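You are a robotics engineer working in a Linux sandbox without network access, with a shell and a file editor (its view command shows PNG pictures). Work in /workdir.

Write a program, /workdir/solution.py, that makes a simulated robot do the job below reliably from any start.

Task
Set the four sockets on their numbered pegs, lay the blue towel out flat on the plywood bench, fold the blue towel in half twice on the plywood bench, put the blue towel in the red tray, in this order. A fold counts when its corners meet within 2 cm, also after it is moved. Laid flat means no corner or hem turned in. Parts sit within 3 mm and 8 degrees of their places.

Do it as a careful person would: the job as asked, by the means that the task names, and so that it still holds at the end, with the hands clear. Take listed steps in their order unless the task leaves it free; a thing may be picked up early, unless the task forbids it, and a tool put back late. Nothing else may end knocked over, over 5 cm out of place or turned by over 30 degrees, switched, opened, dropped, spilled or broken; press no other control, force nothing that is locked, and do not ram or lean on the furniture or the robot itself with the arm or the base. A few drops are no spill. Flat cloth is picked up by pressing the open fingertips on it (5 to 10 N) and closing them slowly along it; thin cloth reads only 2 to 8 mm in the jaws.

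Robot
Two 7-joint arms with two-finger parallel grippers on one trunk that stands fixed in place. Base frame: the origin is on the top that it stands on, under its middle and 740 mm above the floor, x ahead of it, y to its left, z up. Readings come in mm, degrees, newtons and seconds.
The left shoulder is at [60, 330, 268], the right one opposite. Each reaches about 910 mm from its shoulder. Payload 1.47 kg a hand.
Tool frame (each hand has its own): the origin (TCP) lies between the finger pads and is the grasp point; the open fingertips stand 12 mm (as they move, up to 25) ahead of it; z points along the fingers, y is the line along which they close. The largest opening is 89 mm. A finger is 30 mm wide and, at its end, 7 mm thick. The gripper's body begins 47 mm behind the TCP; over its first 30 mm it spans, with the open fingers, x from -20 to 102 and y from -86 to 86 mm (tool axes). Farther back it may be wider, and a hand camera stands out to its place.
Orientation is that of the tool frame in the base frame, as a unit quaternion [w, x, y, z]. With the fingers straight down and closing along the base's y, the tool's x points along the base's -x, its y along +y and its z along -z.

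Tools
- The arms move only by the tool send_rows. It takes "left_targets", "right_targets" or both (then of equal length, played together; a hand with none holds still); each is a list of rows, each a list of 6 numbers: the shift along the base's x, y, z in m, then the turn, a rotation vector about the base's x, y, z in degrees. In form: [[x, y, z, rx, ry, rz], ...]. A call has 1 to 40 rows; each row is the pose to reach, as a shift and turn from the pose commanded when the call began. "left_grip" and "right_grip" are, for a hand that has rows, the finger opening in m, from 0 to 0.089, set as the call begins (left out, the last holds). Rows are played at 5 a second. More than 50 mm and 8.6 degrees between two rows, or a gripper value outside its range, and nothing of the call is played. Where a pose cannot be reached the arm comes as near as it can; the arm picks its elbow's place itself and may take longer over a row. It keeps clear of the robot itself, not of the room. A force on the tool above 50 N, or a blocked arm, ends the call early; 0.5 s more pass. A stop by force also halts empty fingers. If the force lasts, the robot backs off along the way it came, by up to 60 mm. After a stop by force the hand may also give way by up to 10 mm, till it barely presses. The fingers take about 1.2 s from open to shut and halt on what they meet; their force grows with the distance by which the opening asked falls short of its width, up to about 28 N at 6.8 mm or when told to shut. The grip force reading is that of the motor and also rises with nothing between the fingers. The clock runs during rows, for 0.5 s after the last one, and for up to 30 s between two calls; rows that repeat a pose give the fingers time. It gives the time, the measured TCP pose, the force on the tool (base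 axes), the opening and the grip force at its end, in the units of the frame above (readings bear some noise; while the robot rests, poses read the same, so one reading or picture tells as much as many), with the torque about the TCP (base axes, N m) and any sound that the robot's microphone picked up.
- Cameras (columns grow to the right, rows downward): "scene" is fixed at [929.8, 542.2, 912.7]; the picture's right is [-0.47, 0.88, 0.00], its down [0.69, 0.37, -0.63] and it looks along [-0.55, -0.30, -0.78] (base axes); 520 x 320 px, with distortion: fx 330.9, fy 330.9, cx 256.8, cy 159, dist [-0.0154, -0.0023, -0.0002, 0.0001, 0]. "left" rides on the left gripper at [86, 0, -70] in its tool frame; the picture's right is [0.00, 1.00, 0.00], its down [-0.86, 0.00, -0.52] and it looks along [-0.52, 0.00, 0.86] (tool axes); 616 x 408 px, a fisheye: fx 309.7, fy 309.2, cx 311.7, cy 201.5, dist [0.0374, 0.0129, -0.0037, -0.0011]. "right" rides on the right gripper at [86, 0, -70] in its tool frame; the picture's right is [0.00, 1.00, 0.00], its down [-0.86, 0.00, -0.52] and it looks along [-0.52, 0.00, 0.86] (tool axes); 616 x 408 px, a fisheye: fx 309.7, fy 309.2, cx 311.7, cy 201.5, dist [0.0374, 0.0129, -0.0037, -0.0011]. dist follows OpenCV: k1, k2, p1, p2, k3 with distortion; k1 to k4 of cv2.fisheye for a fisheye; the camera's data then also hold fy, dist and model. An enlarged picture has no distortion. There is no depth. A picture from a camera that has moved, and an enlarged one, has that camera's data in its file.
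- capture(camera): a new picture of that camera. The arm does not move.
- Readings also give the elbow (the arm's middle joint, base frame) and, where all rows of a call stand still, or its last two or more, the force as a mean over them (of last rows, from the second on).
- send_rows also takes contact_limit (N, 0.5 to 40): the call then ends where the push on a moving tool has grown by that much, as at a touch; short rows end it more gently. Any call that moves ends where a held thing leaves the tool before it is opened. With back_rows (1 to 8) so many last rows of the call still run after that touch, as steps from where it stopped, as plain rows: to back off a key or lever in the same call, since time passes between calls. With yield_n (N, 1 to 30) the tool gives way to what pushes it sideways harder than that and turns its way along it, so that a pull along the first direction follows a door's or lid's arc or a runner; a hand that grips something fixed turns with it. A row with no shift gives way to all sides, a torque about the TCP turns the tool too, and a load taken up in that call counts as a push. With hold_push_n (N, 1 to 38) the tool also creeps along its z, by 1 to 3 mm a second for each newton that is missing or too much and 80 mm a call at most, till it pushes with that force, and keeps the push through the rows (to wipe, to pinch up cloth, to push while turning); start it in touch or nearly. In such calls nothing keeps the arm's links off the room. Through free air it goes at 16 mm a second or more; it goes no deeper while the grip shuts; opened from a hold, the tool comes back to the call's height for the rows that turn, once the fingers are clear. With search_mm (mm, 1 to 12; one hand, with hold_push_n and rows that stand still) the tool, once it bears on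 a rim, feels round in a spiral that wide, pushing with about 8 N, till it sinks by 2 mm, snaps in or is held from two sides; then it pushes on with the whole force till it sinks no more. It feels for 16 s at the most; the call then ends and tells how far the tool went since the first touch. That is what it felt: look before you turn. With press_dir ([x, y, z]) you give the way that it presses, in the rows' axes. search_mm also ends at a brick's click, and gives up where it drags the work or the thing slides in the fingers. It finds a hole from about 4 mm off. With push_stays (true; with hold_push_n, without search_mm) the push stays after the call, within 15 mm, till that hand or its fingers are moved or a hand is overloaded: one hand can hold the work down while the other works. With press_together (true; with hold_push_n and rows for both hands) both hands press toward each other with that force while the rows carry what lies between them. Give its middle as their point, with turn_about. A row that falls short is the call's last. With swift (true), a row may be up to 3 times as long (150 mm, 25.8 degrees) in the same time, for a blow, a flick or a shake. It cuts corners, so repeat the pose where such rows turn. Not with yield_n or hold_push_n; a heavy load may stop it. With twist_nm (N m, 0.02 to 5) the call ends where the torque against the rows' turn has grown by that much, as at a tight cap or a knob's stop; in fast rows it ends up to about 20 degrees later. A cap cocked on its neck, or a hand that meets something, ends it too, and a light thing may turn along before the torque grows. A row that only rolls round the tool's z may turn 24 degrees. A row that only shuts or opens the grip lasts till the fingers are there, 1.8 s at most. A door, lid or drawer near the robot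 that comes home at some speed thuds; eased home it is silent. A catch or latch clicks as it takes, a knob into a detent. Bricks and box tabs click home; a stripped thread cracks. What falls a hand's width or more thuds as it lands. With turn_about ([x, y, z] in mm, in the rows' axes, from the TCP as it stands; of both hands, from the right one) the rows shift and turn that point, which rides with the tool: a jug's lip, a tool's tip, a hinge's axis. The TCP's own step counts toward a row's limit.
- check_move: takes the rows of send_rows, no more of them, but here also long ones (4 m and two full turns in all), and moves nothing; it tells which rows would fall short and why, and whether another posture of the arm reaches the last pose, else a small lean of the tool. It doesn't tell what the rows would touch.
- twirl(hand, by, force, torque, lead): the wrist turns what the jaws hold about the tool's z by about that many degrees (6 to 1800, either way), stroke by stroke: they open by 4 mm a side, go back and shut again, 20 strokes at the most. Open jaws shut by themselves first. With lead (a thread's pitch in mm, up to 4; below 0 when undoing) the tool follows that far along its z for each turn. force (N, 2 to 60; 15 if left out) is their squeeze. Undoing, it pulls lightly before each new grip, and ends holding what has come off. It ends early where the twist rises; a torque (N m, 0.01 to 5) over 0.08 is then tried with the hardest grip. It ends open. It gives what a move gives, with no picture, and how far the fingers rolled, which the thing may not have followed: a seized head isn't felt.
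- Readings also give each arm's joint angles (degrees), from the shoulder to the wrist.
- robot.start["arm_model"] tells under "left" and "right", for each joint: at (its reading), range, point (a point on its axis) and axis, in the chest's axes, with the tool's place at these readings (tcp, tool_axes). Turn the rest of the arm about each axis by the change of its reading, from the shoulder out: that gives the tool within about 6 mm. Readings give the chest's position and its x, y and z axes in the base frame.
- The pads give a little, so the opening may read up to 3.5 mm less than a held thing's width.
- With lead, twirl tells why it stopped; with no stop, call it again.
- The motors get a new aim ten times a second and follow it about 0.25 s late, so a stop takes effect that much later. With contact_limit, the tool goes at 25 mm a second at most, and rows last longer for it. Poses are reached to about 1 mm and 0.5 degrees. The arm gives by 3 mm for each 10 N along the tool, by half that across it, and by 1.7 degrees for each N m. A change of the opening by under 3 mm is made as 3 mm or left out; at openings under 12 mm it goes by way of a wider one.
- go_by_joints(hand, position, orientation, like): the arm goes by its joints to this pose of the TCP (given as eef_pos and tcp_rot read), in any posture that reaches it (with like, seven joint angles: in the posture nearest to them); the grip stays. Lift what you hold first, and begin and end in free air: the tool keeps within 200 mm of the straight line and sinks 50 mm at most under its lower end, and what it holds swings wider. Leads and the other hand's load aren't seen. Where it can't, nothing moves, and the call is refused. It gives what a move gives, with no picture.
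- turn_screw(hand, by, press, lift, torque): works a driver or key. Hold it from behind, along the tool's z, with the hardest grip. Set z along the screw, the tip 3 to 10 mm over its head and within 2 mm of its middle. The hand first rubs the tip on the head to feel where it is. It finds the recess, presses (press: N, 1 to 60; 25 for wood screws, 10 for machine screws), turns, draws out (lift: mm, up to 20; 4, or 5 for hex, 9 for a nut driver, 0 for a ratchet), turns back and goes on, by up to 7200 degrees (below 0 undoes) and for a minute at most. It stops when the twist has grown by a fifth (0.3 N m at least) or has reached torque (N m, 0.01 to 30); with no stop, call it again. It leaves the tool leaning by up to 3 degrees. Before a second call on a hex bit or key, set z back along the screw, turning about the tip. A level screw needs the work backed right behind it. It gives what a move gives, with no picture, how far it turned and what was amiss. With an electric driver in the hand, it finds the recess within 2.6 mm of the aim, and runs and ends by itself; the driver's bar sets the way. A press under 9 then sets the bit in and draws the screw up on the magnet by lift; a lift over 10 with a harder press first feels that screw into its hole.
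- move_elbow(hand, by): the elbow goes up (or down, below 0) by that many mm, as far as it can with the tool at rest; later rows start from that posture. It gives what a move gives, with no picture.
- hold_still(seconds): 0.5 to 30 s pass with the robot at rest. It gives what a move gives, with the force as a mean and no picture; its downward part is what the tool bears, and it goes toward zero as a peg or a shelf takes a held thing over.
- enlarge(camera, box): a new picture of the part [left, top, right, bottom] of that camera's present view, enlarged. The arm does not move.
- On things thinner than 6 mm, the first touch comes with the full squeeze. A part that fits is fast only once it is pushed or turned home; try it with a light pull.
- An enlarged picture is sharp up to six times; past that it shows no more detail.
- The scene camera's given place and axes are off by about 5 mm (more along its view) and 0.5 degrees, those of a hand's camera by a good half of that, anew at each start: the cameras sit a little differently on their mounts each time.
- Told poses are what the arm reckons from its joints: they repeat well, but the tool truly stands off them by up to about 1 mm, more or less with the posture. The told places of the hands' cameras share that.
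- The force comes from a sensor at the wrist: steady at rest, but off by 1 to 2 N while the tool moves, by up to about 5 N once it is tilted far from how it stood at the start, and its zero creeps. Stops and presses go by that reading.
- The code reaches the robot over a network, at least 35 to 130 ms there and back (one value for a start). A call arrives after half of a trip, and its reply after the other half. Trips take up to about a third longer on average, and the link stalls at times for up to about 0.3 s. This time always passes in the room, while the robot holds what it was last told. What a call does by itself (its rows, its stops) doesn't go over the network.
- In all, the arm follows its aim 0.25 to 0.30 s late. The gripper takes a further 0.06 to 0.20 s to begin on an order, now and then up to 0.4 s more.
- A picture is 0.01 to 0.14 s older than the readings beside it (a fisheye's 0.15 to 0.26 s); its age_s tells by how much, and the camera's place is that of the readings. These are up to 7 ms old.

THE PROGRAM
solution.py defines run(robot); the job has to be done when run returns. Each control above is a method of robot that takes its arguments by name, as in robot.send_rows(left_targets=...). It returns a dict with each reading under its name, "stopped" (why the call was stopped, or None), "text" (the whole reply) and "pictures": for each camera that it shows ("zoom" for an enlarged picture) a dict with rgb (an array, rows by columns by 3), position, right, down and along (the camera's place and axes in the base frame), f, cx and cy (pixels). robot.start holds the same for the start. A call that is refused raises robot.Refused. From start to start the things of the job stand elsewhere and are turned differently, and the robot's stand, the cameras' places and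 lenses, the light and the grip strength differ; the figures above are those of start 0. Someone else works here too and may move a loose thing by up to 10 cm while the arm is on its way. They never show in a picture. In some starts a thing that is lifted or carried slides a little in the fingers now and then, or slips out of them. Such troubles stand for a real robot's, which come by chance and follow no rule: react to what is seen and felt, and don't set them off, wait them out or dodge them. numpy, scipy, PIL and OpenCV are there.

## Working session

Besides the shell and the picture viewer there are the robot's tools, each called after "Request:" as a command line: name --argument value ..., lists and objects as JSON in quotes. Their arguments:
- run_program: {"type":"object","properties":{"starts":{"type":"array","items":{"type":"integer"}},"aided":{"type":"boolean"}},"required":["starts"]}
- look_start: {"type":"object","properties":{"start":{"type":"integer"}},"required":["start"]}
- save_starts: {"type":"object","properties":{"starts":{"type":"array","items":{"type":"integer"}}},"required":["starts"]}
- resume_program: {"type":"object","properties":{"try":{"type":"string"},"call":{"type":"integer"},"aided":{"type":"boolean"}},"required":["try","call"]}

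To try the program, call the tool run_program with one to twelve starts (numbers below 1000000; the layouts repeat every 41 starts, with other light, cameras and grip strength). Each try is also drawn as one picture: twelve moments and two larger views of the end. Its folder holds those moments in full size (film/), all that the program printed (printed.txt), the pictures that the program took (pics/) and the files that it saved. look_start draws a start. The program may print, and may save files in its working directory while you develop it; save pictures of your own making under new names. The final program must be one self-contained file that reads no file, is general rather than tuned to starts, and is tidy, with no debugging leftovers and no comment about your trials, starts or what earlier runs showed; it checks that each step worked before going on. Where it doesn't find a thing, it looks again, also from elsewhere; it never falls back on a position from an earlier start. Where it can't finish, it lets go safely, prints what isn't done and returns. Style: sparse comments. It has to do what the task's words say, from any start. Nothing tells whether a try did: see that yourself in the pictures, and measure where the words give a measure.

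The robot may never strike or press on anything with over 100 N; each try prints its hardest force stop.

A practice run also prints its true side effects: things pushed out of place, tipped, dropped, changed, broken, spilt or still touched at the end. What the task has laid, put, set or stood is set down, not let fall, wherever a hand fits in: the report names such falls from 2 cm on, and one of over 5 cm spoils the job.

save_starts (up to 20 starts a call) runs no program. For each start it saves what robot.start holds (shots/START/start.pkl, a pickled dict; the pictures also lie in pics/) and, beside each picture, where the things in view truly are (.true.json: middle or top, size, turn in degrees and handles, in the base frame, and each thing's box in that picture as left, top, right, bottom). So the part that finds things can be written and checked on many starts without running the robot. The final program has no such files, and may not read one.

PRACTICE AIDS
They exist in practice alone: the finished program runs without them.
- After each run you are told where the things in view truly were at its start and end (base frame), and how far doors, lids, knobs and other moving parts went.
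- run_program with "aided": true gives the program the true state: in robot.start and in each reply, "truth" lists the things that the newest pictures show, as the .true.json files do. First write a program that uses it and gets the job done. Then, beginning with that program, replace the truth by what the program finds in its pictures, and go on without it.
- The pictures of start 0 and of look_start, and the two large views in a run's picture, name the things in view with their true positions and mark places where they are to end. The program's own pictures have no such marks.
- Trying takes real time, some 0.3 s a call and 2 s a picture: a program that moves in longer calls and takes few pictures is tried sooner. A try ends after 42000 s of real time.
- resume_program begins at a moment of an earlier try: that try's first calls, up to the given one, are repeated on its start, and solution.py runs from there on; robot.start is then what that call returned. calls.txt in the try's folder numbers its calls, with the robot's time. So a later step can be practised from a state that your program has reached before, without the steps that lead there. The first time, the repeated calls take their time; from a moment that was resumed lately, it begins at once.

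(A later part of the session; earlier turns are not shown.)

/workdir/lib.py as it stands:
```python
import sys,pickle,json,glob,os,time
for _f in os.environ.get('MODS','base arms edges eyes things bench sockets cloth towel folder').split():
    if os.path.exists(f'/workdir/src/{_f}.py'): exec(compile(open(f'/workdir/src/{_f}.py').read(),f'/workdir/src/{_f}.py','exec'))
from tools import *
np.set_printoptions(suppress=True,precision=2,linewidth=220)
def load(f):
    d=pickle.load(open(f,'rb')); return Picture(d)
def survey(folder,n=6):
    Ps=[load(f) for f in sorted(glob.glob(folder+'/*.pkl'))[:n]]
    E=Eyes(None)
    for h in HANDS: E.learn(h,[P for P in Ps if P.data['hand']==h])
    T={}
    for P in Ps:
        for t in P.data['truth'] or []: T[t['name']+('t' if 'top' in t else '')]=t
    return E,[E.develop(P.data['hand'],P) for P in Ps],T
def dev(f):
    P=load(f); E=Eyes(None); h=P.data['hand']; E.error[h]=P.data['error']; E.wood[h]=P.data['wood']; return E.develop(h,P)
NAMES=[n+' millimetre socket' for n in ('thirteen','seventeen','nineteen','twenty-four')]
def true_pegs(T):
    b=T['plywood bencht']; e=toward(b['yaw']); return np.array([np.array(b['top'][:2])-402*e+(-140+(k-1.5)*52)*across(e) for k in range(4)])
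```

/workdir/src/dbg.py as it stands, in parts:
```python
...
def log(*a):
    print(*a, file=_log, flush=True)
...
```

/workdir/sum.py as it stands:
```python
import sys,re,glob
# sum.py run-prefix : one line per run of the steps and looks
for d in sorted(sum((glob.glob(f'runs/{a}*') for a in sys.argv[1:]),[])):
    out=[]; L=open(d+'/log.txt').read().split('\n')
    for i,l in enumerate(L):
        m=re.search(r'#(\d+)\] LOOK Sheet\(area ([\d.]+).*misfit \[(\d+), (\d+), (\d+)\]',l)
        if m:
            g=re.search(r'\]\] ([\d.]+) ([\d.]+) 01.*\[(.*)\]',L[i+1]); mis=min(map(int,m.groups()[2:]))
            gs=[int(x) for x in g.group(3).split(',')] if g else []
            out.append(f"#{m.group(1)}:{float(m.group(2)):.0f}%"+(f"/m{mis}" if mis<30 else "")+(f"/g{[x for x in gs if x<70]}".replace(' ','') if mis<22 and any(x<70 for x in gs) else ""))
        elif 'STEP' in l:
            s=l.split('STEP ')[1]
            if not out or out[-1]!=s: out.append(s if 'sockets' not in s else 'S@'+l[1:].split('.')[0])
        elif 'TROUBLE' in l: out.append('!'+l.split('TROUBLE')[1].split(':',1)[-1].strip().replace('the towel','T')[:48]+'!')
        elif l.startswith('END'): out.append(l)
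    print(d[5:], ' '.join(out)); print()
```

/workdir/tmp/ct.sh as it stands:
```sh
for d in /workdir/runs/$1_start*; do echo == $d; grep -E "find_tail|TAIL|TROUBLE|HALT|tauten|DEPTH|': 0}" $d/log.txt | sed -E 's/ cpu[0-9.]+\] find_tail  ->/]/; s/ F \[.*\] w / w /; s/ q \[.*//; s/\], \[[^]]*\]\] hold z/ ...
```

Request:
run_program --starts '[3,7,21,2,0,1,13,6,38,12,17,26]' --aided true

```text
start 3: the program ran to its end; ended at 596 s after 383 calls; force stops 0; side effects: none; picture: runs/086_start3/film.png
truly, at the start (base frame, mm): thirteen millimetre socket middle [334.0, -87.0, 19.0], turned -30.0 degrees; seventeen millimetre socket middle [231.0, 64.0, 19.0], turned 93.0 degrees; nineteen millimetre socket middle [351.0, 40.0, 19.0], turned 35.0 degrees; twenty-four millimetre socket middle [140.0, -26.0, 19.0], turned 165.0 degrees; blue towel middle [390.0, 137.0, 18.0], its own corners [[348.0, 77.0, 3.0], [497.0, 156.0, 1.0], [451.0, 201.0, 21.0], [238.0, 85.0, 1.0]], 24% lying open; plywood bench top [318.0, 247.0, 0.0], turned 45.0 degrees; red tray top [616.0, 393.0, 4.0], turned 26.0 degrees; red tray middle [616.0, 393.0, 15.0], turned 26.0 degrees
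truly, at the end (base frame, mm): thirteen millimetre socket middle [188.0, -191.0, 31.0], turned -45.0 degrees; seventeen millimetre socket middle [151.0, -154.0, 31.0], turned 135.0 degrees; nineteen millimetre socket middle [115.0, -117.0, 31.0], turned 46.0 degrees; twenty-four millimetre socket middle [78.0, -80.0, 31.0], turned 135.0 degrees; blue towel middle [316.0, 110.0, 5.0], its own corners [[472.0, 4.0, 1.0], [275.0, 374.0, 6.0], [473.0, 212.0, 1.0], [226.0, -147.0, 3.0]], 59% lying open; plywood bench top [318.0, 247.0, 0.0], turned 45.0 degrees; red tray top [616.0, 393.0, 4.0], turned 26.0 degrees; red tray middle [616.0, 393.0, 15.0], turned 26.0 degrees
TROUBLE late

start 7: the program ran to its end; ended at 590 s after 395 calls; force stops 0; side effects: none; picture: runs/086_start7/film.png
truly, at the start (base frame, mm): thirteen millimetre socket middle [75.0, 16.0, 19.0], turned 43.0 degrees; seventeen millimetre socket middle [285.0, -185.0, 19.0], turned -86.0 degrees; nineteen millimetre socket middle [129.0, 147.0, 19.0], turned 145.0 degrees; twenty-four millimetre socket middle [236.0, -88.0, 19.0], turned -150.0 degrees; blue towel middle [381.0, 144.0, 16.0], its own corners [[342.0, 88.0, 1.0], [489.0, 168.0, 1.0], [450.0, 202.0, 24.0], [233.0, 94.0, 1.0]], 26% lying open; plywood bench top [318.0, 247.0, 0.0], turned 45.0 degrees; red tray top [602.0, 400.0, 4.0], turned 60.0 degrees; red tray middle [602.0, 400.0, 15.0], turned 60.0 degrees
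truly, at the end (base frame, mm): thirteen millimetre socket middle [188.0, -191.0, 31.0], turned 44.0 degrees; seventeen millimetre socket middle [151.0, -154.0, 31.0], turned -45.0 degrees; nineteen millimetre socket middle [115.0, -117.0, 31.0], turned -136.0 degrees; twenty-four millimetre socket middle [78.0, -80.0, 31.0], turned -135.0 degrees; blue towel middle [294.0, 133.0, 9.0], its own corners [[331.0, 397.0, 1.0], [390.0, 51.0, 5.0], [202.0, -128.0, 1.0], [392.0, 229.0, 1.0]], 36% lying open; plywood bench top [318.0, 247.0, 0.0], turned 45.0 degrees; red tray top [602.0, 400.0, 4.0], turned 60.0 degrees; red tray middle [602.0, 400.0, 15.0], turned 60.0 degrees
TROUBLE late

start 21: the program ran to its end; ended at 625 s after 427 calls; force stops 0; side effects: none; picture: runs/086_start21/film.png
truly, at the start (base frame, mm): thirteen millimetre socket middle [201.0, -143.0, 19.0], turned -180.0 degrees; seventeen millimetre socket middle [111.0, -35.0, 19.0], turned -163.0 degrees; nineteen millimetre socket middle [179.0, -80.0, 19.0], turned 21.0 degrees; twenty-four millimetre socket middle [3.0, -168.0, 19.0], turned 146.0 degrees; blue towel middle [233.0, 107.0, 15.0], its own corners [[260.0, 45.0, 1.0], [274.0, 206.0, 1.0], [219.0, 193.0, 26.0], [201.0, -44.0, 1.0]], 26% lying open; plywood bench top [150.0, 100.0, 0.0], turned 90.0 degrees; red tray top [193.0, 534.0, 4.0], turned 83.0 degrees
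truly, at the end (base frame, mm): thirteen millimetre socket middle [368.0, -302.0, 31.0], turned -2.0 degrees; seventeen millimetre socket middle [316.0, -302.0, 31.0], turned -90.0 degrees; nineteen millimetre socket middle [265.0, -302.0, 31.0], turned -1.0 degrees; twenty-four millimetre socket middle [212.0, -302.0, 31.0], turned 88.0 degrees; blue towel middle [259.0, 86.0, 8.0], its own corners [[263.0, -180.0, 6.0], [363.0, 174.0, 1.0], [211.0, 354.0, 4.0], [375.0, -20.0, 1.0]], 43% lying open; plywood bench top [150.0, 100.0, 0.0], turned 90.0 degrees; red tray top [193.0, 534.0, 4.0], turned 83.0 degrees; red tray middle [193.0, 534.0, 15.0], turned 83.0 degrees
TROUBLE late

start 2: the program ran to its end; ended at 341 s after 263 calls; force stops 0; side effects: none; picture: runs/086_start2/film.png
truly, at the start (base frame, mm): thirteen millimetre socket middle [350.0, 121.0, 19.0], turned 144.0 degrees; seventeen millimetre socket middle [129.0, 98.0, 19.0], turned 173.0 degrees; nineteen millimetre socket middle [217.0, -82.0, 19.0], turned 142.0 degrees; twenty-four millimetre socket middle [267.0, -21.0, 19.0], turned 171.0 degrees; blue towel middle [246.0, -216.0, 15.0], its own corners [[253.0, -162.0, 1.0], [166.0, -295.0, 1.0], [230.0, -305.0, 19.0], [325.0, -88.0, 1.0]], 26% lying open; plywood bench top [300.0, -250.0, 0.0], turned -90.0 degrees; red tray top [208.0, -663.0, 4.0], turned -92.0 degrees; red tray middle [208.0, -663.0, 15.0], turned -92.0 degrees
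truly, at the end (base frame, mm): thirteen millimetre socket middle [82.0, 152.0, 31.0], turned 90.0 degrees; seventeen millimetre socket middle [134.0, 152.0, 31.0], turned -180.0 degrees; nineteen millimetre socket middle [186.0, 152.0, 31.0], turned 178.0 degrees; twenty-four millimetre socket middle [302.0, 50.0, 19.0], turned 175.0 degrees; blue towel middle [246.0, -216.0, 15.0], its own corners [[253.0, -162.0, 1.0], [166.0, -295.0, 1.0], [230.0, -305.0, 19.0], [325.0, -88.0, 1.0]], 26% lying open; plywood bench top [300.0, -250.0, 0.0], turned -90.0 degrees; red tray top [208.0, -663.0, 4.0], turned -92.0 degrees; red tray middle [208.0, -663.0, 15.0], turned -92.0 degrees
TROUBLE not on its peg: socket 24

start 0: the program ran to its end; ended at 534 s after 366 calls; force stops 0; side effects: none; picture: runs/086_start0/film.png
truly, at the start (base frame, mm): thirteen millimetre socket middle [221.0, 5.0, 19.0], turned 171.0 degrees; seventeen millimetre socket middle [188.0, -43.0, 19.0], turned -121.0 degrees; nineteen millimetre socket middle [294.0, -32.0, 19.0], turned 137.0 degrees; twenty-four millimetre socket middle [128.0, 136.0, 19.0], turned -59.0 degrees; blue towel middle [443.0, 139.0, 16.0], its own corners [[408.0, 83.0, 1.0], [549.0, 162.0, 1.0], [514.0, 208.0, 23.0], [303.0, 75.0, 1.0]], 28% lying open; plywood bench top [318.0, 247.0, 0.0], turned 45.0 degrees; red tray top [542.0, 450.0, 4.0], turned 56.0 degrees; red tray middle [542.0, 450.0, 15.0], turned 56.0 degrees
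truly, at the end (base frame, mm): thirteen millimetre socket middle [188.0, -191.0, 31.0], turned 135.0 degrees; seventeen millimetre socket middle [151.0, -154.0, 31.0], turned -135.0 degrees; nineteen millimetre socket middle [115.0, -117.0, 31.0], turned 135.0 degrees; twenty-four millimetre socket middle [78.0, -81.0, 31.0], turned 46.0 degrees; blue towel middle [332.0, 108.0, 16.0], its own corners [[357.0, 181.0, 1.0], [406.0, 257.0, 2.0], [375.0, 154.0, 1.0], [269.0, 8.0, 1.0]], 24% lying open; plywood bench top [318.0, 247.0, 0.0], turned 45.0 degrees; red tray top [542.0, 450.0, 4.0], turned 56.0 degrees; red tray middle [542.0, 450.0, 15.0], turned 56.0 degrees
TROUBLE late

start 1: the program ran to its end; ended at 619 s after 426 calls; force stops 0; side effects: none; picture: runs/086_start1/film.png
truly, at the start (base frame, mm): thirteen millimetre socket middle [214.0, 53.0, 19.0], turned 105.0 degrees; seventeen millimetre socket middle [307.0, 3.0, 19.0], turned -24.0 degrees; nineteen millimetre socket middle [269.0, -128.0, 19.0], turned 45.0 degrees; twenty-four millimetre socket middle [165.0, 97.0, 19.0], turned -89.0 degrees; blue towel middle [378.0, 228.0, 15.0], its own corners [[322.0, 214.0, 1.0], [474.0, 193.0, 1.0], [456.0, 256.0, 13.0], [237.0, 257.0, 1.0]], 25% lying open; plywood bench top [318.0, 247.0, 0.0], turned 45.0 degrees; red tray top [630.0, 457.0, 4.0], turned 27.0 degrees; red tray middle [630.0, 457.0, 15.0], turned 27.0 degrees
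truly, at the end (base frame, mm): thirteen millimetre socket middle [188.0, -190.0, 31.0], turned 135.0 degrees; seventeen millimetre socket middle [152.0, -154.0, 31.0], turned -46.0 degrees; nineteen millimetre socket middle [115.0, -117.0, 31.0], turned 135.0 degrees; twenty-four millimetre socket middle [78.0, -80.0, 31.0], turned -45.0 degrees; blue towel middle [303.0, 31.0, 20.0], its own corners [[284.0, 4.0, 11.0], [242.0, 110.0, 1.0], [264.0, 87.0, 44.0], [278.0, -83.0, 2.0]], 16% lying open; plywood bench top [318.0, 247.0, 0.0], turned 45.0 degrees; red tray top [630.0, 457.0, 4.0], turned 27.0 degrees
TROUBLE late

start 13: the program ran to its end; ended at 523 s after 356 calls; force stops 0; side effects: none; picture: runs/086_start13/film.png
truly, at the start (base frame, mm): thirteen millimetre socket middle [444.0, -233.0, 19.0], turned 101.0 degrees; seventeen millimetre socket middle [431.0, -165.0, 19.0], turned -53.0 degrees; nineteen millimetre socket middle [367.0, -175.0, 19.0], turned -102.0 degrees; twenty-four millimetre socket middle [262.0, -132.0, 19.0], turned -151.0 degrees; blue towel middle [294.0, 134.0, 15.0], its own corners [[261.0, 77.0, 2.0], [385.0, 172.0, 1.0], [333.0, 204.0, 15.0], [176.0, 36.0, 1.0]], 25% lying open; plywood bench top [150.0, 100.0, 0.0], turned 90.0 degrees; red tray top [254.0, 539.0, 4.0], turned 78.0 degrees; red tray middle [254.0, 539.0, 15.0], turned 78.0 degrees
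truly, at the end (base frame, mm): thirteen millimetre socket middle [369.0, -302.0, 31.0], turned 90.0 degrees; seventeen millimetre socket middle [316.0, -301.0, 31.0], turned -90.0 degrees; nineteen millimetre socket middle [264.0, -302.0, 31.0], turned -87.0 degrees; twenty-four millimetre socket middle [213.0, -301.0, 31.0], turned -180.0 degrees; blue towel middle [238.0, 101.0, 10.0], its own corners [[237.0, -167.0, 1.0], [308.0, 227.0, 6.0], [267.0, 341.0, 1.0], [341.0, 10.0, 3.0]], 32% lying open; red tray top [254.0, 539.0, 4.0], turned 78.0 degrees; red tray middle [254.0, 539.0, 15.0], turned 78.0 degrees
TROUBLE late

start 6: the program ran to its end; ended at 641 s after 417 calls; force stops 0; side effects: none; picture: runs/086_start6/film.png
truly, at the start (base frame, mm): thirteen millimetre socket middle [365.0, -336.0, 19.0], turned 96.0 degrees; seventeen millimetre socket middle [238.0, -214.0, 19.0], turned -151.0 degrees; nineteen millimetre socket middle [218.0, -300.0, 19.0], turned 18.0 degrees; twenty-four millimetre socket middle [442.0, -166.0, 19.0], turned -63.0 degrees; blue towel middle [300.0, 21.0, 16.0], its own corners [[304.0, -41.0, 1.0], [362.0, 112.0, 1.0], [295.0, 125.0, 24.0], [248.0, -133.0, 1.0]], 25% lying open; plywood bench top [150.0, 0.0, 0.0], turned 90.0 degrees; red tray top [308.0, 428.0, 4.0], turned 98.0 degrees
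truly, at the end (base frame, mm): thirteen millimetre socket middle [369.0, -402.0, 31.0], turned 90.0 degrees; seventeen millimetre socket middle [317.0, -402.0, 31.0], turned 180.0 degrees; nineteen millimetre socket middle [265.0, -402.0, 31.0], turned 0.0 degrees; twenty-four millimetre socket middle [213.0, -402.0, 31.0], turned -90.0 degrees; blue towel middle [258.0, -86.0, 7.0], its own corners [[244.0, -352.0, 1.0], [401.0, 13.0, 1.0], [275.0, 161.0, 1.0], [371.0, -180.0, 1.0]], 43% lying open; plywood bench top [150.0, 0.0, 0.0], turned 90.0 degrees; red tray top [308.0, 428.0, 4.0], turned 98.0 degrees; red tray middle [308.0, 428.0, 15.0], turned 98.0 degrees
TROUBLE late

start 38: the program ran to its end; ended at 701 s after 467 calls; force stops 0; side effects: none; picture: runs/086_start38/film.png
truly, at the start (base frame, mm): thirteen millimetre socket middle [116.0, -76.0, 19.0], turned -174.0 degrees; seventeen millimetre socket middle [322.0, -5.0, 19.0], turned 149.0 degrees; nineteen millimetre socket middle [364.0, 129.0, 19.0], turned 113.0 degrees; twenty-four millimetre socket middle [214.0, -84.0, 19.0], turned -21.0 degrees; blue towel middle [248.0, -260.0, 16.0], its own corners [[258.0, -214.0, 1.0], [170.0, -339.0, 1.0], [242.0, -360.0, 14.0], [343.0, -119.0, 1.0]], 27% lying open; plywood bench top [300.0, -250.0, 0.0], turned -90.0 degrees; red tray top [216.0, -684.0, 4.0], turned -114.0 degrees
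truly, at the end (base frame, mm): thirteen millimetre socket middle [82.0, 152.0, 31.0], turned 90.0 degrees; seventeen millimetre socket middle [134.0, 152.0, 31.0], turned 180.0 degrees; nineteen millimetre socket middle [186.0, 152.0, 31.0], turned 91.0 degrees; twenty-four millimetre socket middle [238.0, 152.0, 31.0], turned 0.0 degrees; blue towel middle [529.0, -146.0, 5.0], its own corners [[369.0, -277.0, 1.0], [575.0, 120.0, 1.0], [389.0, -22.0, 1.0], [599.0, -408.0, 5.0]], 58% lying open; plywood bench top [300.0, -250.0, 0.0], turned -90.0 degrees; red tray top [216.0, -684.0, 4.0], turned -114.0 degrees
TROUBLE late

start 12: the program ran to its end; ended at 561 s after 377 calls; force stops 0; side effects: none; picture: runs/086_start12/film.png
truly, at the start (base frame, mm): thirteen millimetre socket middle [83.0, 152.0, 19.0], turned -66.0 degrees; seventeen millimetre socket middle [284.0, 19.0, 19.0], turned 42.0 degrees; nineteen millimetre socket middle [172.0, -24.0, 19.0], turned 4.0 degrees; twenty-four millimetre socket middle [104.0, -234.0, 19.0], turned -85.0 degrees; blue towel middle [453.0, 164.0, 20.0], its own corners [[422.0, 130.0, 1.0], [567.0, 170.0, 1.0], [521.0, 231.0, 13.0], [301.0, 167.0, 1.0]], 26% lying open; plywood bench top [318.0, 247.0, 0.0], turned 45.0 degrees; red tray top [655.0, 463.0, 4.0], turned 50.0 degrees; red tray middle [655.0, 463.0, 15.0], turned 50.0 degrees
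truly, at the end (base frame, mm): thirteen millimetre socket middle [188.0, -191.0, 31.0], turned 44.0 degrees; seventeen millimetre socket middle [151.0, -154.0, 31.0], turned 46.0 degrees; nineteen millimetre socket middle [115.0, -117.0, 31.0], turned 45.0 degrees; twenty-four millimetre socket middle [78.0, -81.0, 31.0], turned -134.0 degrees; blue towel middle [339.0, 166.0, 5.0], its own corners [[501.0, 289.0, 1.0], [280.0, -94.0, 1.0], [468.0, 15.0, 2.0], [322.0, 432.0, 1.0]], 58% lying open; plywood bench top [318.0, 247.0, 0.0], turned 45.0 degrees; red tray top [655.0, 463.0, 4.0], turned 50.0 degrees; red tray middle [655.0, 463.0, 15.0], turned 50.0 degrees
TROUBLE late

start 17: the program ran to its end; ended at 666 s after 431 calls; force stops 0; side effects: none; picture: runs/086_start17/film.png
truly, at the start (base frame, mm): thirteen millimetre socket middle [343.0, -196.0, 19.0], turned -128.0 degrees; seventeen millimetre socket middle [368.0, -134.0, 19.0], turned 174.0 degrees; nineteen millimetre socket middle [84.0, -220.0, 19.0], turned 65.0 degrees; twenty-four millimetre socket middle [267.0, -134.0, 19.0], turned -107.0 degrees; blue towel middle [312.0, 106.0, 16.0], its own corners [[297.0, 49.0, 1.0], [398.0, 173.0, 1.0], [345.0, 195.0, 23.0], [218.0, 18.0, 1.0]], 24% lying open; plywood bench top [150.0, 100.0, 0.0], turned 90.0 degrees; red tray top [301.0, 484.0, 4.0], turned 102.0 degrees
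truly, at the end (base frame, mm): thirteen millimetre socket middle [368.0, -302.0, 31.0], turned 180.0 degrees; seventeen millimetre socket middle [316.0, -302.0, 31.0], turned -179.0 degrees; nineteen millimetre socket middle [264.0, -302.0, 31.0], turned 0.0 degrees; twenty-four millimetre socket middle [212.0, -302.0, 31.0], turned -91.0 degrees; blue towel middle [270.0, 17.0, 5.0], its own corners [[402.0, -79.0, 1.0], [273.0, 236.0, 23.0], [416.0, 165.0, 7.0], [253.0, -246.0, 2.0]], 54% lying open; plywood bench top [150.0, 100.0, 0.0], turned 90.0 degrees; red tray top [301.0, 484.0, 4.0], turned 102.0 degrees; red tray middle [301.0, 484.0, 15.0], turned 102.0 degrees
TROUBLE late

start 26: the program ran to its end; ended at 533 s after 390 calls; force stops 0; side effects: none; picture: runs/086_start26/film.png
truly, at the start (base frame, mm): thirteen millimetre socket middle [246.0, -100.0, 19.0], turned -169.0 degrees; seventeen millimetre socket middle [337.0, -109.0, 19.0], turned 137.0 degrees; nineteen millimetre socket middle [386.0, -59.0, 19.0], turned -32.0 degrees; twenty-four millimetre socket middle [237.0, -263.0, 19.0], turned -83.0 degrees; blue towel middle [383.0, 191.0, 23.0], its own corners [[370.0, 143.0, 1.0], [486.0, 238.0, 1.0], [435.0, 260.0, 23.0], [237.0, 141.0, 1.0]], 25% lying open; plywood bench top [318.0, 247.0, 0.0], turned 45.0 degrees; red tray top [639.0, 459.0, 4.0], turned 40.0 degrees; red tray middle [639.0, 459.0, 15.0], turned 40.0 degrees
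truly, at the end (base frame, mm): thirteen millimetre socket middle [188.0, -191.0, 31.0], turned -134.0 degrees; seventeen millimetre socket middle [151.0, -154.0, 31.0], turned 134.0 degrees; nineteen millimetre socket middle [115.0, -117.0, 31.0], turned -46.0 degrees; twenty-four millimetre socket middle [78.0, -81.0, 31.0], turned -135.0 degrees; blue towel middle [219.0, -17.0, 16.0], its own corners [[313.0, 97.0, 3.0], [316.0, 11.0, 14.0], [174.0, -162.0, 27.0], [209.0, -82.0, 1.0]], 20% lying open; plywood bench top [318.0, 247.0, 0.0], turned 45.0 degrees; red tray top [639.0, 459.0, 4.0], turned 40.0 degrees
TROUBLE late
```

```bash
cd /workdir; python3 sum.py 086; cat tmp/pk.py
```

```text
086_start0 S@125 #27:28% gather catch take_peak #38:46% gather catch !a move was cut short: stopped in row 12 (right h! gather catch take_peak !a move was cut short: stopped in row 16 (right h! !a move was cut short: stopped in row 16 (right h! !end late! END 534.1

086_start1 S@131 #30:24% gather catch take_peak !T does not lie as expected! !T does not lie as expected! !T does not lie as expected! #41:46% gather catch take_peak #54:42% gather catch take_peak #64:33% gather catch !a move was cut short: left hand out of reach, ap! !a move was cut short: left hand out of reach, ap! gather catch !a move was cut short: left hand out of reach, ap! !a move was cut short: left hand out of reach, ap! !end late! END 618.5

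086_start12 S@128 #27:26% gather catch take_peak #40:39% gather catch take_peak #59:42% gather catch take_peak !T does not lie as expected! !T does not lie as expected! !T does not lie as expected! !end late! END 560.7

086_start13 S@146 #30:25% gather catch take_peak #40:43% gather catch take_peak !end late! END 523.1

086_start17 S@117 #27:24% gather catch take_peak !T is not in sight! !T is not in sight! #49:50% gather catch take_peak #62:41% gather catch take_peak !T does not lie as expected! !T does not lie as expected! !T does not lie as expected! !end late! END 666.3

086_start2 !no way to the socket! !no way to the socket! !no way to the socket! !no way to the socket! !no way to the socket! !no way to the socket! !no way to the socket! !no way to the socket! !no way to the socket! !no way to the socket! !socket 24! END 336.8

086_start21 S@305 #44:25% gather catch take_peak #60:43% gather catch !a move was cut short: stopped in row 11 (left ha! !a move was cut short: stopped in row 11 (left ha! #62:22% gather catch take_peak !end late! END 624.5

086_start26 S@105 #27:24% gather catch take_peak !T does not lie as expected! !T does not lie as expected! !T does not lie as expected! #47:50% gather catch take_peak #60:26% gather catch !a move was cut short: stopped in row 8 (left han! !a move was cut short: stopped in row 8 (left han! #62:19% gather catch !a move was cut short: the hands would touch! gather catch !a move was cut short: the hands would touch! !end late! END 533.5

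086_start3 S@127 #29:24% gather catch take_peak #40:97% spread !T slipped! gather catch take_peak #54:53% gather catch take_peak !T does not lie as expected! !T does not lie as expected! !T does not lie as expected! !end late! END 596.0

086_start38 S@115 #27:26% gather catch take_peak !T is not in sight! !T is not in sight! #37:46% gather catch take_peak #47:52% gather catch take_peak #57:46% gather catch !a move was cut short: stopped in row 7 (right ha! !a move was cut short: stopped in row 7 (right ha! #59:18% gather catch take_peak !end late! END 701.4

086_start6 S@113 #27:24% gather catch !a move was cut short: stopped in row 7 (right ha! !a move was cut short: stopped in row 7 (right ha! #29:17% gather catch !a move was cut short: the hands would touch! gather catch !a move was cut short: left hand out of reach, ap! !a move was cut short: left hand out of reach, ap! #58:20% gather catch take_peak #68:42% gather catch !a move was cut short: stopped in row 3 (right ha! !a move was cut short: stopped in row 3 (right ha! gather catch !no corner was caught! !no corner was caught! !end late! END 641.2

086_start7 S@150 #30:26% gather catch take_peak !T does not lie as expected! !T does not lie as expected! !T does not lie as expected! #44:50% gather catch take_peak !T does not lie as expected! !T does not lie as expected! !T does not lie as expected! #60:47% gather catch take_peak !end late! END 589.6

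import sys,re,os; sys.path.insert(0,'/workdir')
from lib import *
# pk.py cols run[:n,n] ... : peeks, top-down, with true corners
ims=[];lab=[]; H=float(os.environ.get('H',200)); N=int(os.environ.get('N',99))
for spec in sys.argv[2:]:
    d,_,sel=spec.partition(':'); d='runs/'+d.replace('_','_start')
    for n in (sel.split(',') if sel else re.findall(r'#(\d+) cpu[\d.]+\] peek',open(d+'/log.txt').read())[:N]):
        P=dev(glob.glob(f'{d}/{int(n):03d}_*.pkl')[0]); t=[t for t in P.data['truth'] or [] if 'towel' in t['name']]
        G=Grid(P.data['tcp'][:2],H,H/160); im=bgr(P.sample(G.points(2),P.rgb))
        im=np.ascontiguousarray(im[::-1])
        for k,q in enumerate(t[0]['own_corners'] if t else []):
            u=G.cells(q).round().astype(int); u=(int(u[0]),int(im.shape[0]-u[1])); cv2.circle(im,u,3,(0,255,255),1); cv2.putText(im,f"{k} z{q[2]:.0f}",(u[0]+6,u[1]),0,0.5,(0,255,255),1)
        ims.append(im); lab.append(d.split('_start')[1]+' #'+n)
cols=int(sys.argv[1]); mont(ims,'tmp/m.png',cols,1600//cols,lab)
```

```bash
cd /workdir && H=260 python3 tmp/pk.py 6 086_0 086_1 086_12 086_13 086_17 086_21 086_26 086_3 086_38 086_6 086_7; grep -h "HALT" runs/086_*/log.txt | grep -v "force on the tool changed" | grep -v "held thing left" | cut -c1-230 | head; grep -h "held thing left" runs/086_*/log.txt | sed -E 's/.*measured one//; s/ F .* w / w /; s/ q .*//' | cut -c1-100
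```

```text
   HALT left hand out of reach, approached as far as the arm can   l t 596.7 [296.9 122.7 319.8] [100.  17. -95.] F [-0.5 -1.4 -2.5] w 88.3 0.1 q [-24 -44  11 176  97 104  48] ez 513.9
   HALT left hand out of reach, approached as far as the arm can   l t 615.8 [295.5 132.8 319.2] [100.  16. -92.] F [-0.5 -1.5 -2.2] w 88.3 0.0 q [-35 -48  17 175  94 110  51] ez 500.9
   HALT stopped in row 3 (right hand): it sank and bears again, or is held from two sides; the commanded pose is now the measured one  {'hold_push_n': 14, 'search_mm': 4, 'press_dir': [0, 0, -1]} r t 64.7 [ 211.7 -301.2   68. ] [ 
   HALT stopped in row 3 (right hand): it sank and bears again, or is held from two sides; the commanded pose is now the measured one  {'hold_push_n': 14, 'search_mm': 4, 'press_dir': [0, 0, -1]} r t 75.2 [ 212.6 -302.9   68. ] [ 
   HALT stopped in row 3 (right hand): it sank and bears again, or is held from two sides; the commanded pose is now the measured one  {'hold_push_n': 14, 'search_mm': 4, 'press_dir': [0, 0, -1]} r t 50.1 [ 273.5 -300.3   62.5] [ 
   HALT stopped in row 3 (left hand): it sank and bears again, or is held from two sides; the commanded pose is now the measured one  {'hold_push_n': 14, 'search_mm': 4, 'press_dir': [0, 0, -1]} l t 54.0 [187.4 152.3  52.2] [-15. 
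   HALT left hand out of reach, approached as far as the arm can {'left': 89.0}  l t 376.9 [247.7 104.1 278.2] [ 99.   9. -58.] F [-0.5 -0.3 -0.9] w 88.9 0.1 q [ 36 -77 -14 178  43  46 105] ez 384.9
   HALT left hand out of reach, approached as far as the arm can   l t 330.9 [299.8  79.8 409.3] [90. -0. -1.] F [-0.1 -0.2 -0.3] w 29.6 0.1 q [ 175  -12 -117   80  170  -95  -34] ez 550.1
   HALT left hand out of reach, approached as far as the arm can   l t 359.5 [311.4 130.3 315.7] [105.  23. -86.] F [ 0.  -0.9  0.3] w 88.7 0.1 q [-25 -54  13 176  97  97  57] ez 481.8
   r t 331.2 [298.  -86.8 520.7] [-5. 27. 33.] w 0.0 22.7
   l t 331.2 [299.9 113.9 340.7] [ 76. -13. -50.] w 1.9 27.6

   l t 520.5 [303.9 399.9 308.1] [27.  0.  0.] w 1.9 27.7
   r t 520.5 [ 39.   83.6 307.9] [ 8. -0.  0.] w 0.0 20.8


   r t 67.2 [ 315.4 -301.9   86.8] [15.  0. -0.] w 0.0 22.1
   l t 170.3 [252.4 122.7  71.8] [-32.  -0.  -0.] w 0.0 22.2
   r t 37.0 [ 286.  -263.7   83.8] [32. -0.  0.] w 0.0 19.6
   r t 52.5 [  33.6 -143.3  124.5] [102.   7. -19.] w 0.0 19.3
   r t 88.3 [ 368.8 -302.    89. ] [ 30. -10.  -6.] w 0.0 13.1
   r t 125.8 [  40.1 -126.5  127.1] [ 78.  -5. -22.] w 0.0 13.2
   l t 502.8 [288.5  58.  512.9] [-53.  11. -63.] w 0.4 0.1


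   l t 432.1 [299.   95.9 441.1] [-46.   8. -49.] w 0.0 23.2


  {'contact_limit': 2.2} l t 323.1 [570.6 129.6 328.7] [-84.  -0.  -0.] w 0.0 22.2
  {'contact_limit': 2.2} r t 323.1 [ 303.7 -188.2  330.7] [10. -0.  0.] w 2.2 9.9
   r t 513.5 [ 404.4 -101.6  408.5] [37.  8. 42.] w 0.0 20.9


   r t 157.6 [297.6  -5.6 403.4] [42.  7. 41.] w 0.0 22.9


   r t 546.4 [ 272.  -119.1  123.8] [-3. -0.  0.] w 0.9 0.2
```

View /workdir/tmp/m.png

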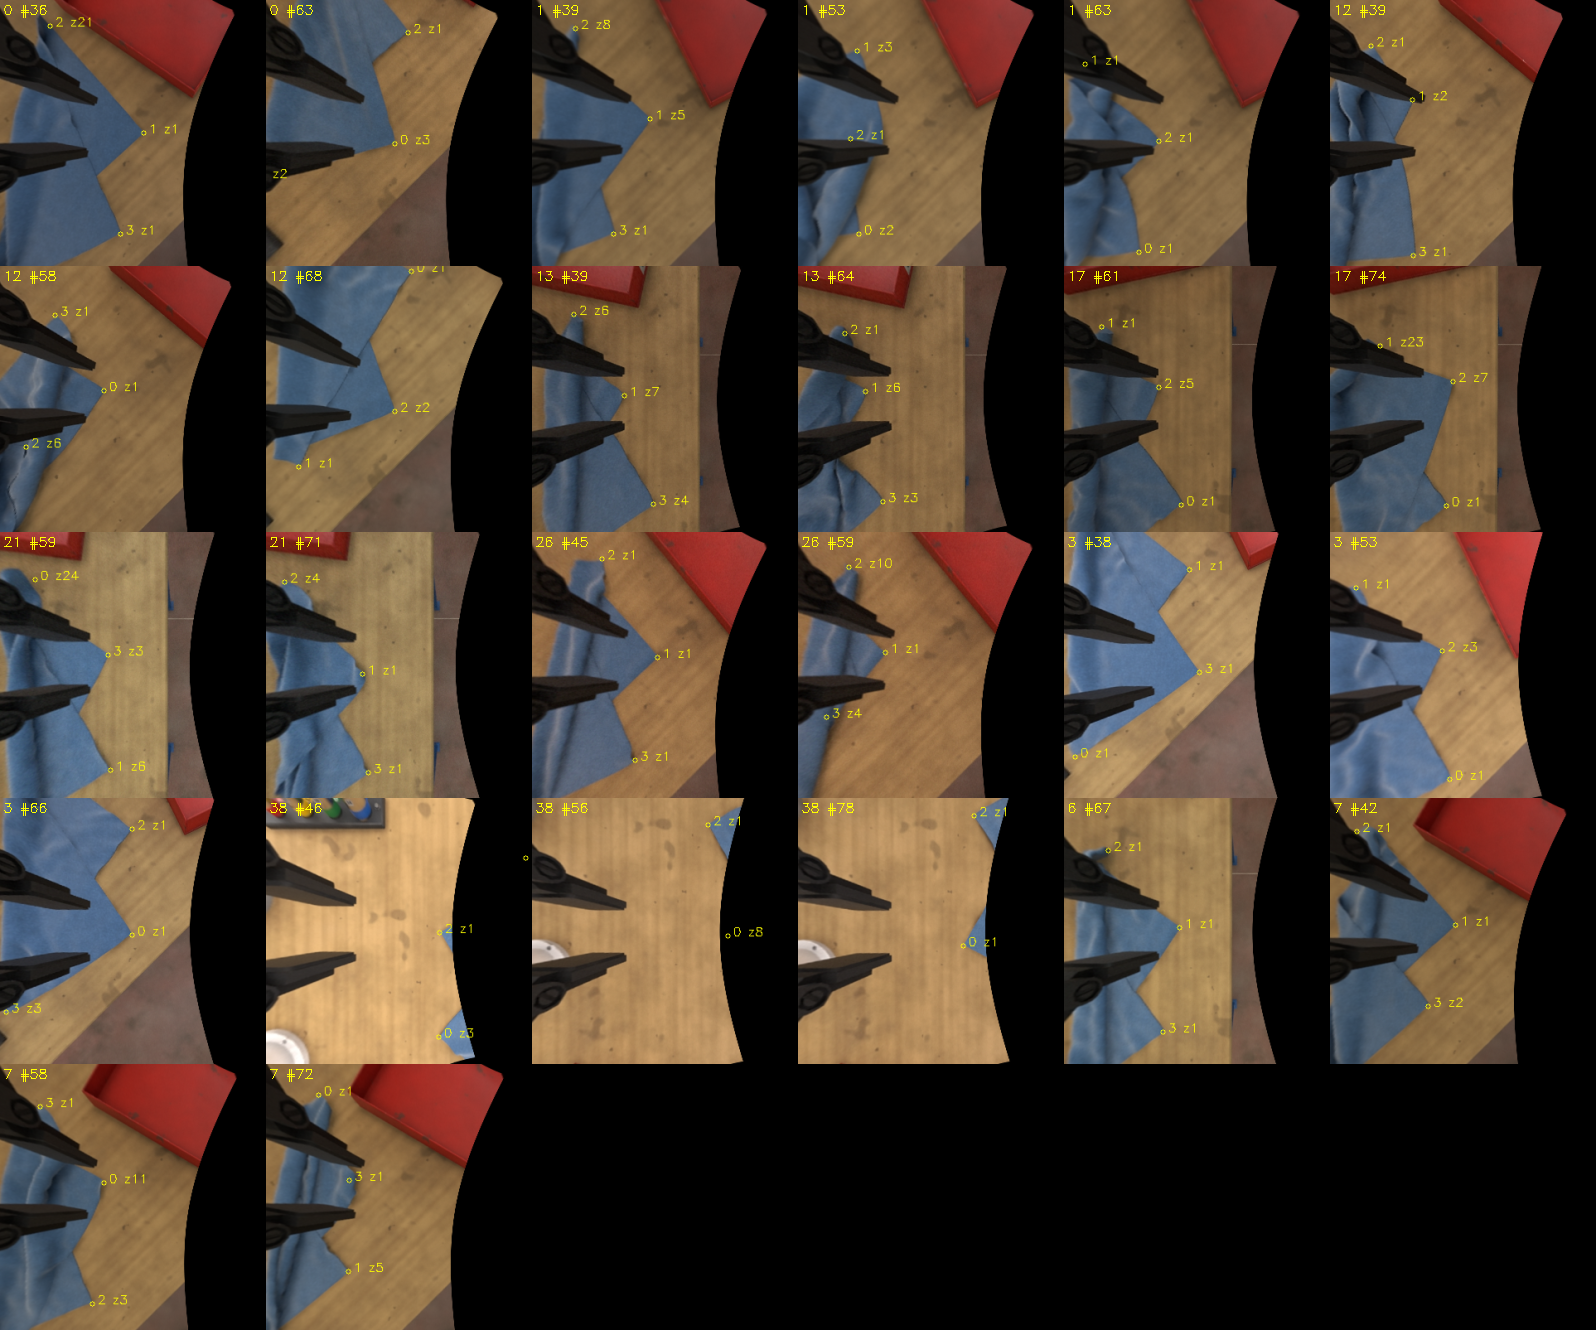

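```bash
cd /workdir && H=300 python3 looks.py 6 086_0:38 086_1:41,54,64 086_12:40,59 086_13:40 086_17:49,62 086_21:60 086_26:47,60 086_3:40,54 086_38:37,47 086_6:68 086_7:44; for s in 0 6 26 38 21; do echo == $s; grep -B2 -A1 "held thing left" runs/086_start$s/log.txt | grep -E " [lr] t " | sed -E 's/HALT.*measured one/LEFT/; s/ q .*//; s/ +/ /g' | tail -6| cut -c1-130; done
```

```text
== 0
 LEFT r t 331.2 [298. -86.8 520.7] [-5. 27. 33.] F [ 0.1 0.3 -0.3] w 0.0 22.7
 LEFT l t 331.2 [299.9 113.9 340.7] [ 76. -13. -50.] F [ 0.6 0. -0.4] w 1.9 27.6
 {'right': 30} r t 332.6 [297.6 -86.6 520.9] [-5. 27. 33.] F [ 0. 0.3 -0.3] w 30.0 0.1
 LEFT l t 520.5 [303.9 399.9 308.1] [27. 0. 0.] F [ 1. -0.3 -0.5] w 1.9 27.7
 LEFT r t 520.5 [ 39. 83.6 307.9] [ 8. -0. 0.] F [-0.9 0.3 -1. ] w 0.0 20.8
 {'right': 30} r t 521.9 [ 39.1 83.6 307.9] [ 8. -0. 0.] F [-0.7 0.1 -1.1] w 30.0 0.1
== 6
 LEFT r t 157.6 [297.6 -5.6 403.4] [42. 7. 41.] F [-0.2 0.1 0.2] w 0.0 22.9
 {'right': 30} r t 159.0 [297.4 -5.2 403.5] [42. 7. 41.] F [-0.1 -0.1 0.3] w 29.9 0.0
 LEFT r t 546.4 [ 272. -119.1 123.8] [-3. -0. 0.] F [-1. -0.3 0.2] w 0.9 0.2
== 26
 LEFT l t 432.1 [299. 95.9 441.1] [-46. 8. -49.] F [ 2.6 0.7 -0.9] w 0.0 23.2
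 {'left': 30} l t 433.5 [298.9 95.8 441.1] [-46. 8. -49.] F [ 2.7 0.7 -0.9] w 30.0 0.1
== 38
 LEFT r t 513.5 [ 404.4 -101.6 408.5] [37. 8. 42.] F [ 0.3 -0.2 0. ] w 0.0 20.9
 {'right': 30} r t 514.9 [ 404.2 -101.5 408.5] [37. 8. 42.] F [ 0.4 -0.1 -0.1] w 29.9 0.1
== 21
 {'contact_limit': 8} r t 122.4 [ -10.6 -184.4 37.4] [ 87. -1. -24.] F [-0.4 0.1 0.8] w 48.8 0.1
 {'right': 0} r t 123.9 [ -10.5 -184.4 37.4] [ 87. -1. -24.] F [-0.4 -0.1 0.8] w 34.3 23.6
 LEFT r t 125.8 [ 40.1 -126.5 127.1] [ 78. -5. -22.] F [0. 0.3 0.3] w 0.0 13.2
 {'right': 42.79} r t 127.5 [ 40.1 -126.4 127. ] [ 78. -5. -22.] F [-0.5 0. 0.7] w 43.1 0.1
 LEFT l t 502.8 [288.5 58. 512.9] [-53. 11. -63.] F [-0.1 -0.8 -1.4] w 0.4 0.1
 {'left': 30} l t 504.1 [288.4 58. 513.1] [-53. 11. -63.] F [ 0. -0.5 -1.4] w 29.7 0.0
```

View /workdir/tmp/m.png

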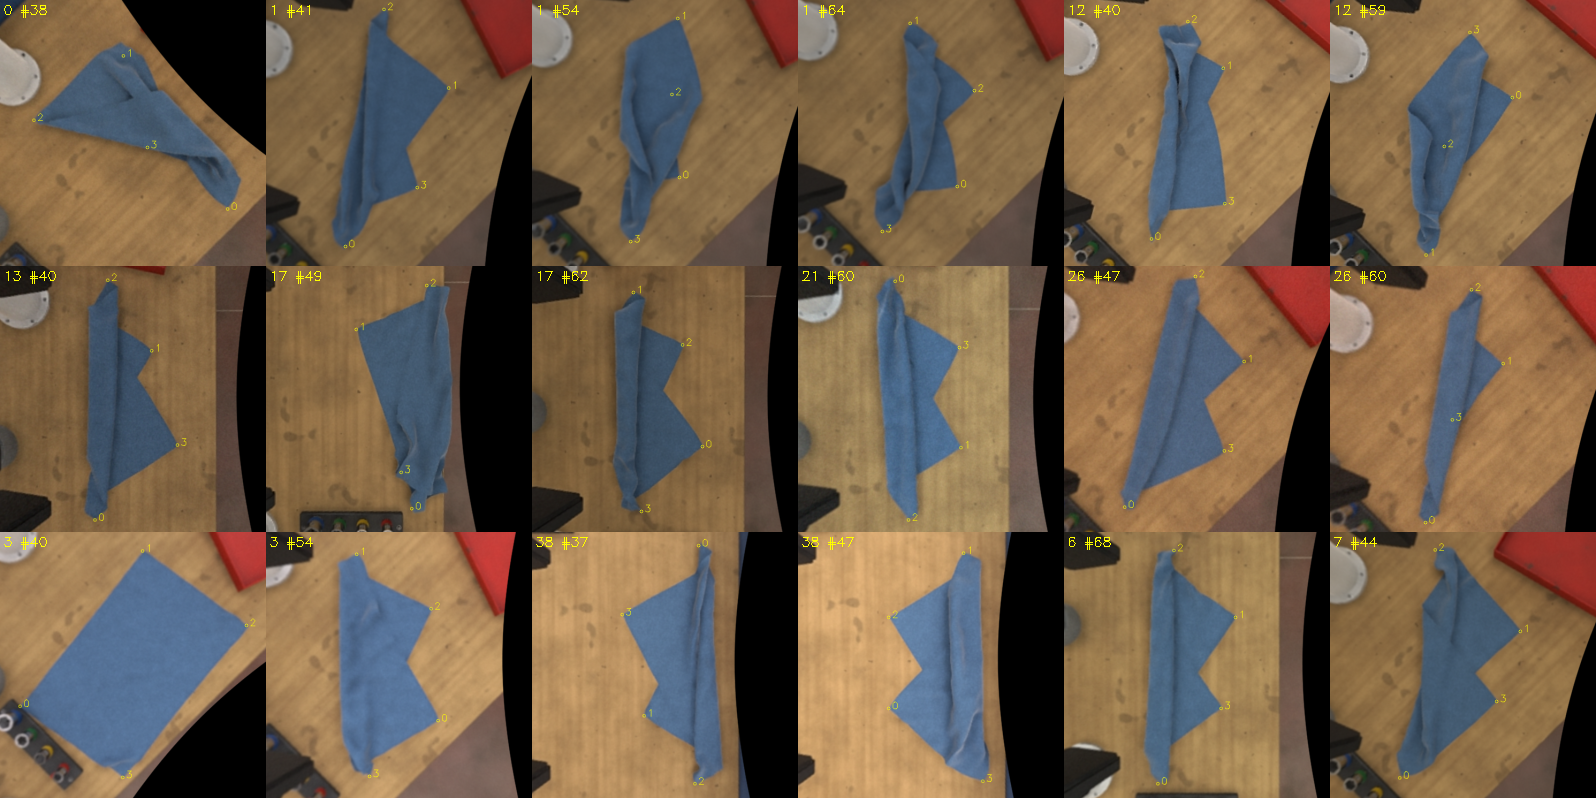

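```bash
cd /workdir && python3 - <<'E'
import glob,re
for d in sorted(glob.glob('runs/086_*')):
    L=open(d+'/log.txt').read().split('\n'); out=[]; on=False
    for l in L:
        on=on or 'sockets done' in l
        if not on: continue
        m=re.search(r"': 0}(.*) ([lr]) t ([\d.]+) \[ *(\S+) +(\S+) +(\S+) *\].* w (\S+) (\S+) q",l)
        if m: out.append(('P' if 'hold' in m[1] else 'pl' if float(m[6])<80 else 'c')+f"{m[7]}/{float(m[8]):.0f}")
        m=re.search(r"held thing left.* ([lr]) t ([\d.]+) \[ *(\S+) +(\S+) +(\S+) *\].* w (\S+) (\S+) q",l)
        if m and float(m[6])<1: out.append(f"SLIP@{m[2]}z{m[5]}")
        if 'slipped' in l: out.append('slipped')
        if 'LOOK' in l: out.append('|')
    print(d[9:],' '.join(out))
E
grep -vE "^s towel|refined" runs/086_start2/log.txt | sed -E 's/ +/ /g; s/HALT stopped in row.*changed/TOUCH/; s/ cpu[0-9.]+//; s/HALT.*measured one/LEFT/' | awk '/t 170.3/{p=1} p' | cut -c1-190 | head -34
```

```text
start0 | pl7.3/19 c1.6/28 c1.9/28 P1.9/28 | pl0.0/20 P1.1/28 c1.9/28 SLIP@331.2z520.7 c1.9/28 c1.9/28 P1.1/28 SLIP@520.5z307.9
start1 | pl3.2/12 c1.5/28 c1.5/28 | pl0.0/23 P1.5/28 c2.1/28 c2.1/29 | pl0.0/21 P2.9/28 c2.1/28 c2.1/28 | pl2.5/28 c2.1/28
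start12 | pl2.9/10 c2.3/28 c1.6/28 | pl0.0/23 P2.9/3 c2.0/28 c1.6/28 | pl0.0/23 P2.9/7 c2.0/4 c1.6/27
start13 | pl2.0/8 c2.0/26 c1.6/26 | pl0.0/21 P0.4/2 P2.3/9 c2.3/25 c0.0/19 c0.0/20 c0.0/21 c2.0/9 c2.0/26
start17 | pl2.5/26 c2.5/27 c2.8/13 c2.5/8 c1.7/27 | pl0.0/20 P2.0/11 c2.0/27 c1.7/26 | pl0.0/22 P3.6/10 c2.0/27 c1.7/27
start2 
start21 | pl2.4/9 c1.5/24 c1.5/24 | pl0.0/19 P2.0/3 SLIP@502.8z512.9 | pl4.4/6 c2.0/24 c2.0/24
start26 | pl1.6/28 c2.4/6 c1.9/28 | pl0.0/22 P0.0/23 P2.7/4 c2.4/28 c1.9/28 | pl0.0/23 P1.1/28 SLIP@432.1z441.1 | pl5.7/21 c1.9/28 c1.9/28
start3 | pl3.3/28 c1.9/28 c1.9/28 P2.2/3 | P3.0/10 P1.5/28 SLIP@323.1z328.7 slipped c1.9/28 c1.9/28 | pl0.0/22 P3.7/28 c1.9/28 c1.9/29
start38 | pl2.3/3 c1.6/28 c2.1/28 | pl0.0/21 P2.3/6 c2.1/28 c1.6/28 | pl0.0/22 P3.7/7 c1.6/28 c2.1/27 | pl0.0/22 P0.7/28 SLIP@513.5z408.5 | pl3.7/28 c2.8/28 c2.1/4 c2.1/28
start6 | pl0.9/28 SLIP@157.6z403.4 | pl4.8/28 c2.0/10 c2.4/28 | pl5.3/27 c2.4/6 c2.4/28 | pl0.0/22 P0.9/0 SLIP@546.4z123.8
start7 | pl2.5/25 c2.1/25 c2.1/25 | pl0.0/18 P0.0/21 P2.9/3 c2.1/25 c2.1/25 | pl2.9/6 c2.1/25 c1.5/25
 LEFT l t 170.3 [252.4 122.7 71.8] [-32. -0. -0.] F [-0.3 -0.1 0.4] w 0.0 22.2 q [ 37 -19 12 166 7 34 10] ez 562.0
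 {'left': 42.79} l t 171.9 [252.9 122.6 71.6] [-32. -0. -0.] F [-0.3 0. 0.1] w 42.8 0.0 q [ 37 -19 12 166 7 34 10] ez 562.0
 {'left': 49.0} l t 174.0 [252.5 122.6 115.2] [-47. 0. 0.] F [-0.2 0.3 0.5] w 48.8 0.1 q [ 40 -28 8 163 6 45 -4] ez 552.0
[174.0 #24] look_from ([252.4 122.6], 115, [237.3 151.1], 49.00) -> left
[175.1 #25] find (3, [252.4 122.6]) -> None
 {'left': 49.0} l t 178.1 [252.5 122.8 114.5] [13. 0. 0.] F [-0.1 0. 0.3] w 48.8 0.0 q [ 28 -29 21 163 14 45 50] ez 548.0
[178.1 #25] look_from ([252.4 122.6], 115, [237.3 151.1], 49.00) -> left
[179.2 #26] find (3, [252.4 122.6]) -> None
 {'left': 49.0} l t 183.3 [252.6 122.6 114.5] [-107. 0. 0.] F [0.2 0.6 0.5] w 48.8 0.1 q [ 50 -27 -3 163 -2 44 -59] ez 551.8
[183.3 #26] look_from ([252.4 122.6], 115, [237.3 151.1], 49.00) -> left
[184.4 #27] find (3, [252.4 122.6]) -> None
 {'right': 89.0} r t 195.8 [251.8 123.7 279.8] [67. 0. 0.] F [ 0.3 -0.3 -0.3] w 88.8 0.0 q [ 27 4 41 105 -3 72 2] ez 558.1
[195.8 #27] look_from ([252.4 122.6], 280) -> right
[196.9 #28] TROUBLE in step: no way to the socket
 {'right': 49.0} r t 209.8 [253. 123.1 114.9] [67. 0. 0.] F [ 0.3 -0.2 -0.1] w 48.8 0.0 q [ 31 16 37 121 -13 47 9] ez 539.0
[209.8 #28] look_from ([252.4 122.6], 115, [237.3 151.1], 49.00) -> right
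[210.9 #29] find (3, [252.4 122.6]) -> None
 {'right': 49.0} r t 214.2 [251.7 123. 115.3] [127. 0. 0.] F [-0.2 -0.5 0.3] w 48.8 0.0 q [ 21 18 48 121 -19 48 -46] ez 535.3
[214.2 #29] look_from ([252.4 122.6], 115, [237.3 151.1], 49.00) -> right
[215.3 #30] find (3, [252.4 122.6]) -> None
 {'right': 49.0} r t 218.3 [252.6 122.8 115.3] [187. 0. 0.] F [-0.1 -0.1 0. ] w 48.8 0.1 q [ 12 23 59 120 -26 50 -102] ez 527.0
[218.3 #30] look_from ([252.4 122.6], 115, [237.3 151.1], 49.00) -> right
[219.4 #31] find (3, [252.4 122.6]) -> None
 {'right': 89.0} r t 223.4 [252. 122.5 279.9] [67. 0. 0.] F [ 0.2 -0.2 0.2] w 88.8 0.0 q [ 18 4 50 105 -3 72 2] ez 558.0
[223.4 #31] look_from ([252.4 122.6], 280) -> right
[224.5 #32] TROUBLE in step: no way to the socket
 {'left': 49.0} l t 235.3 [252.4 122.6 114.7] [-47. 0. -0.] F [0.1 0.7 0.4] w 48.8 0.0 q [ 36 -28 12 163 8 45 -6] ez 551.3
[235.3 #32] look_from ([252.4 122.6], 115, [237.3 151.1], 49.00) -> left
[236.4 #33] find (3, [252.4 122.6]) -> None
 {'left': 49.0} l t 239.1 [252. 122.7 114.6] [-107. 0. 0.] F [0.7 0.3 0.8] w 48.8 0.1 q [ 47 -28 0 163 0 44 -60] ez 552.0
[239.1 #33] look_from ([252.4 122.6], 115, [237.3 151.1], 49.00) -> left
[240.2 #34] find (3, [252.4 122.6]) -> None
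 {'left': 49.0} l t 244.2 [252.4 122.8 114.7] [13. 0. 0.] F [0.2 0.6 0.7] w 48.8 0.0 q [ 26 -29 23 162 16 46 48] ez 548.1
[244.2 #34] look_from ([252.4 122.6], 115, [237.3 151.1], 49.00) -> left
```

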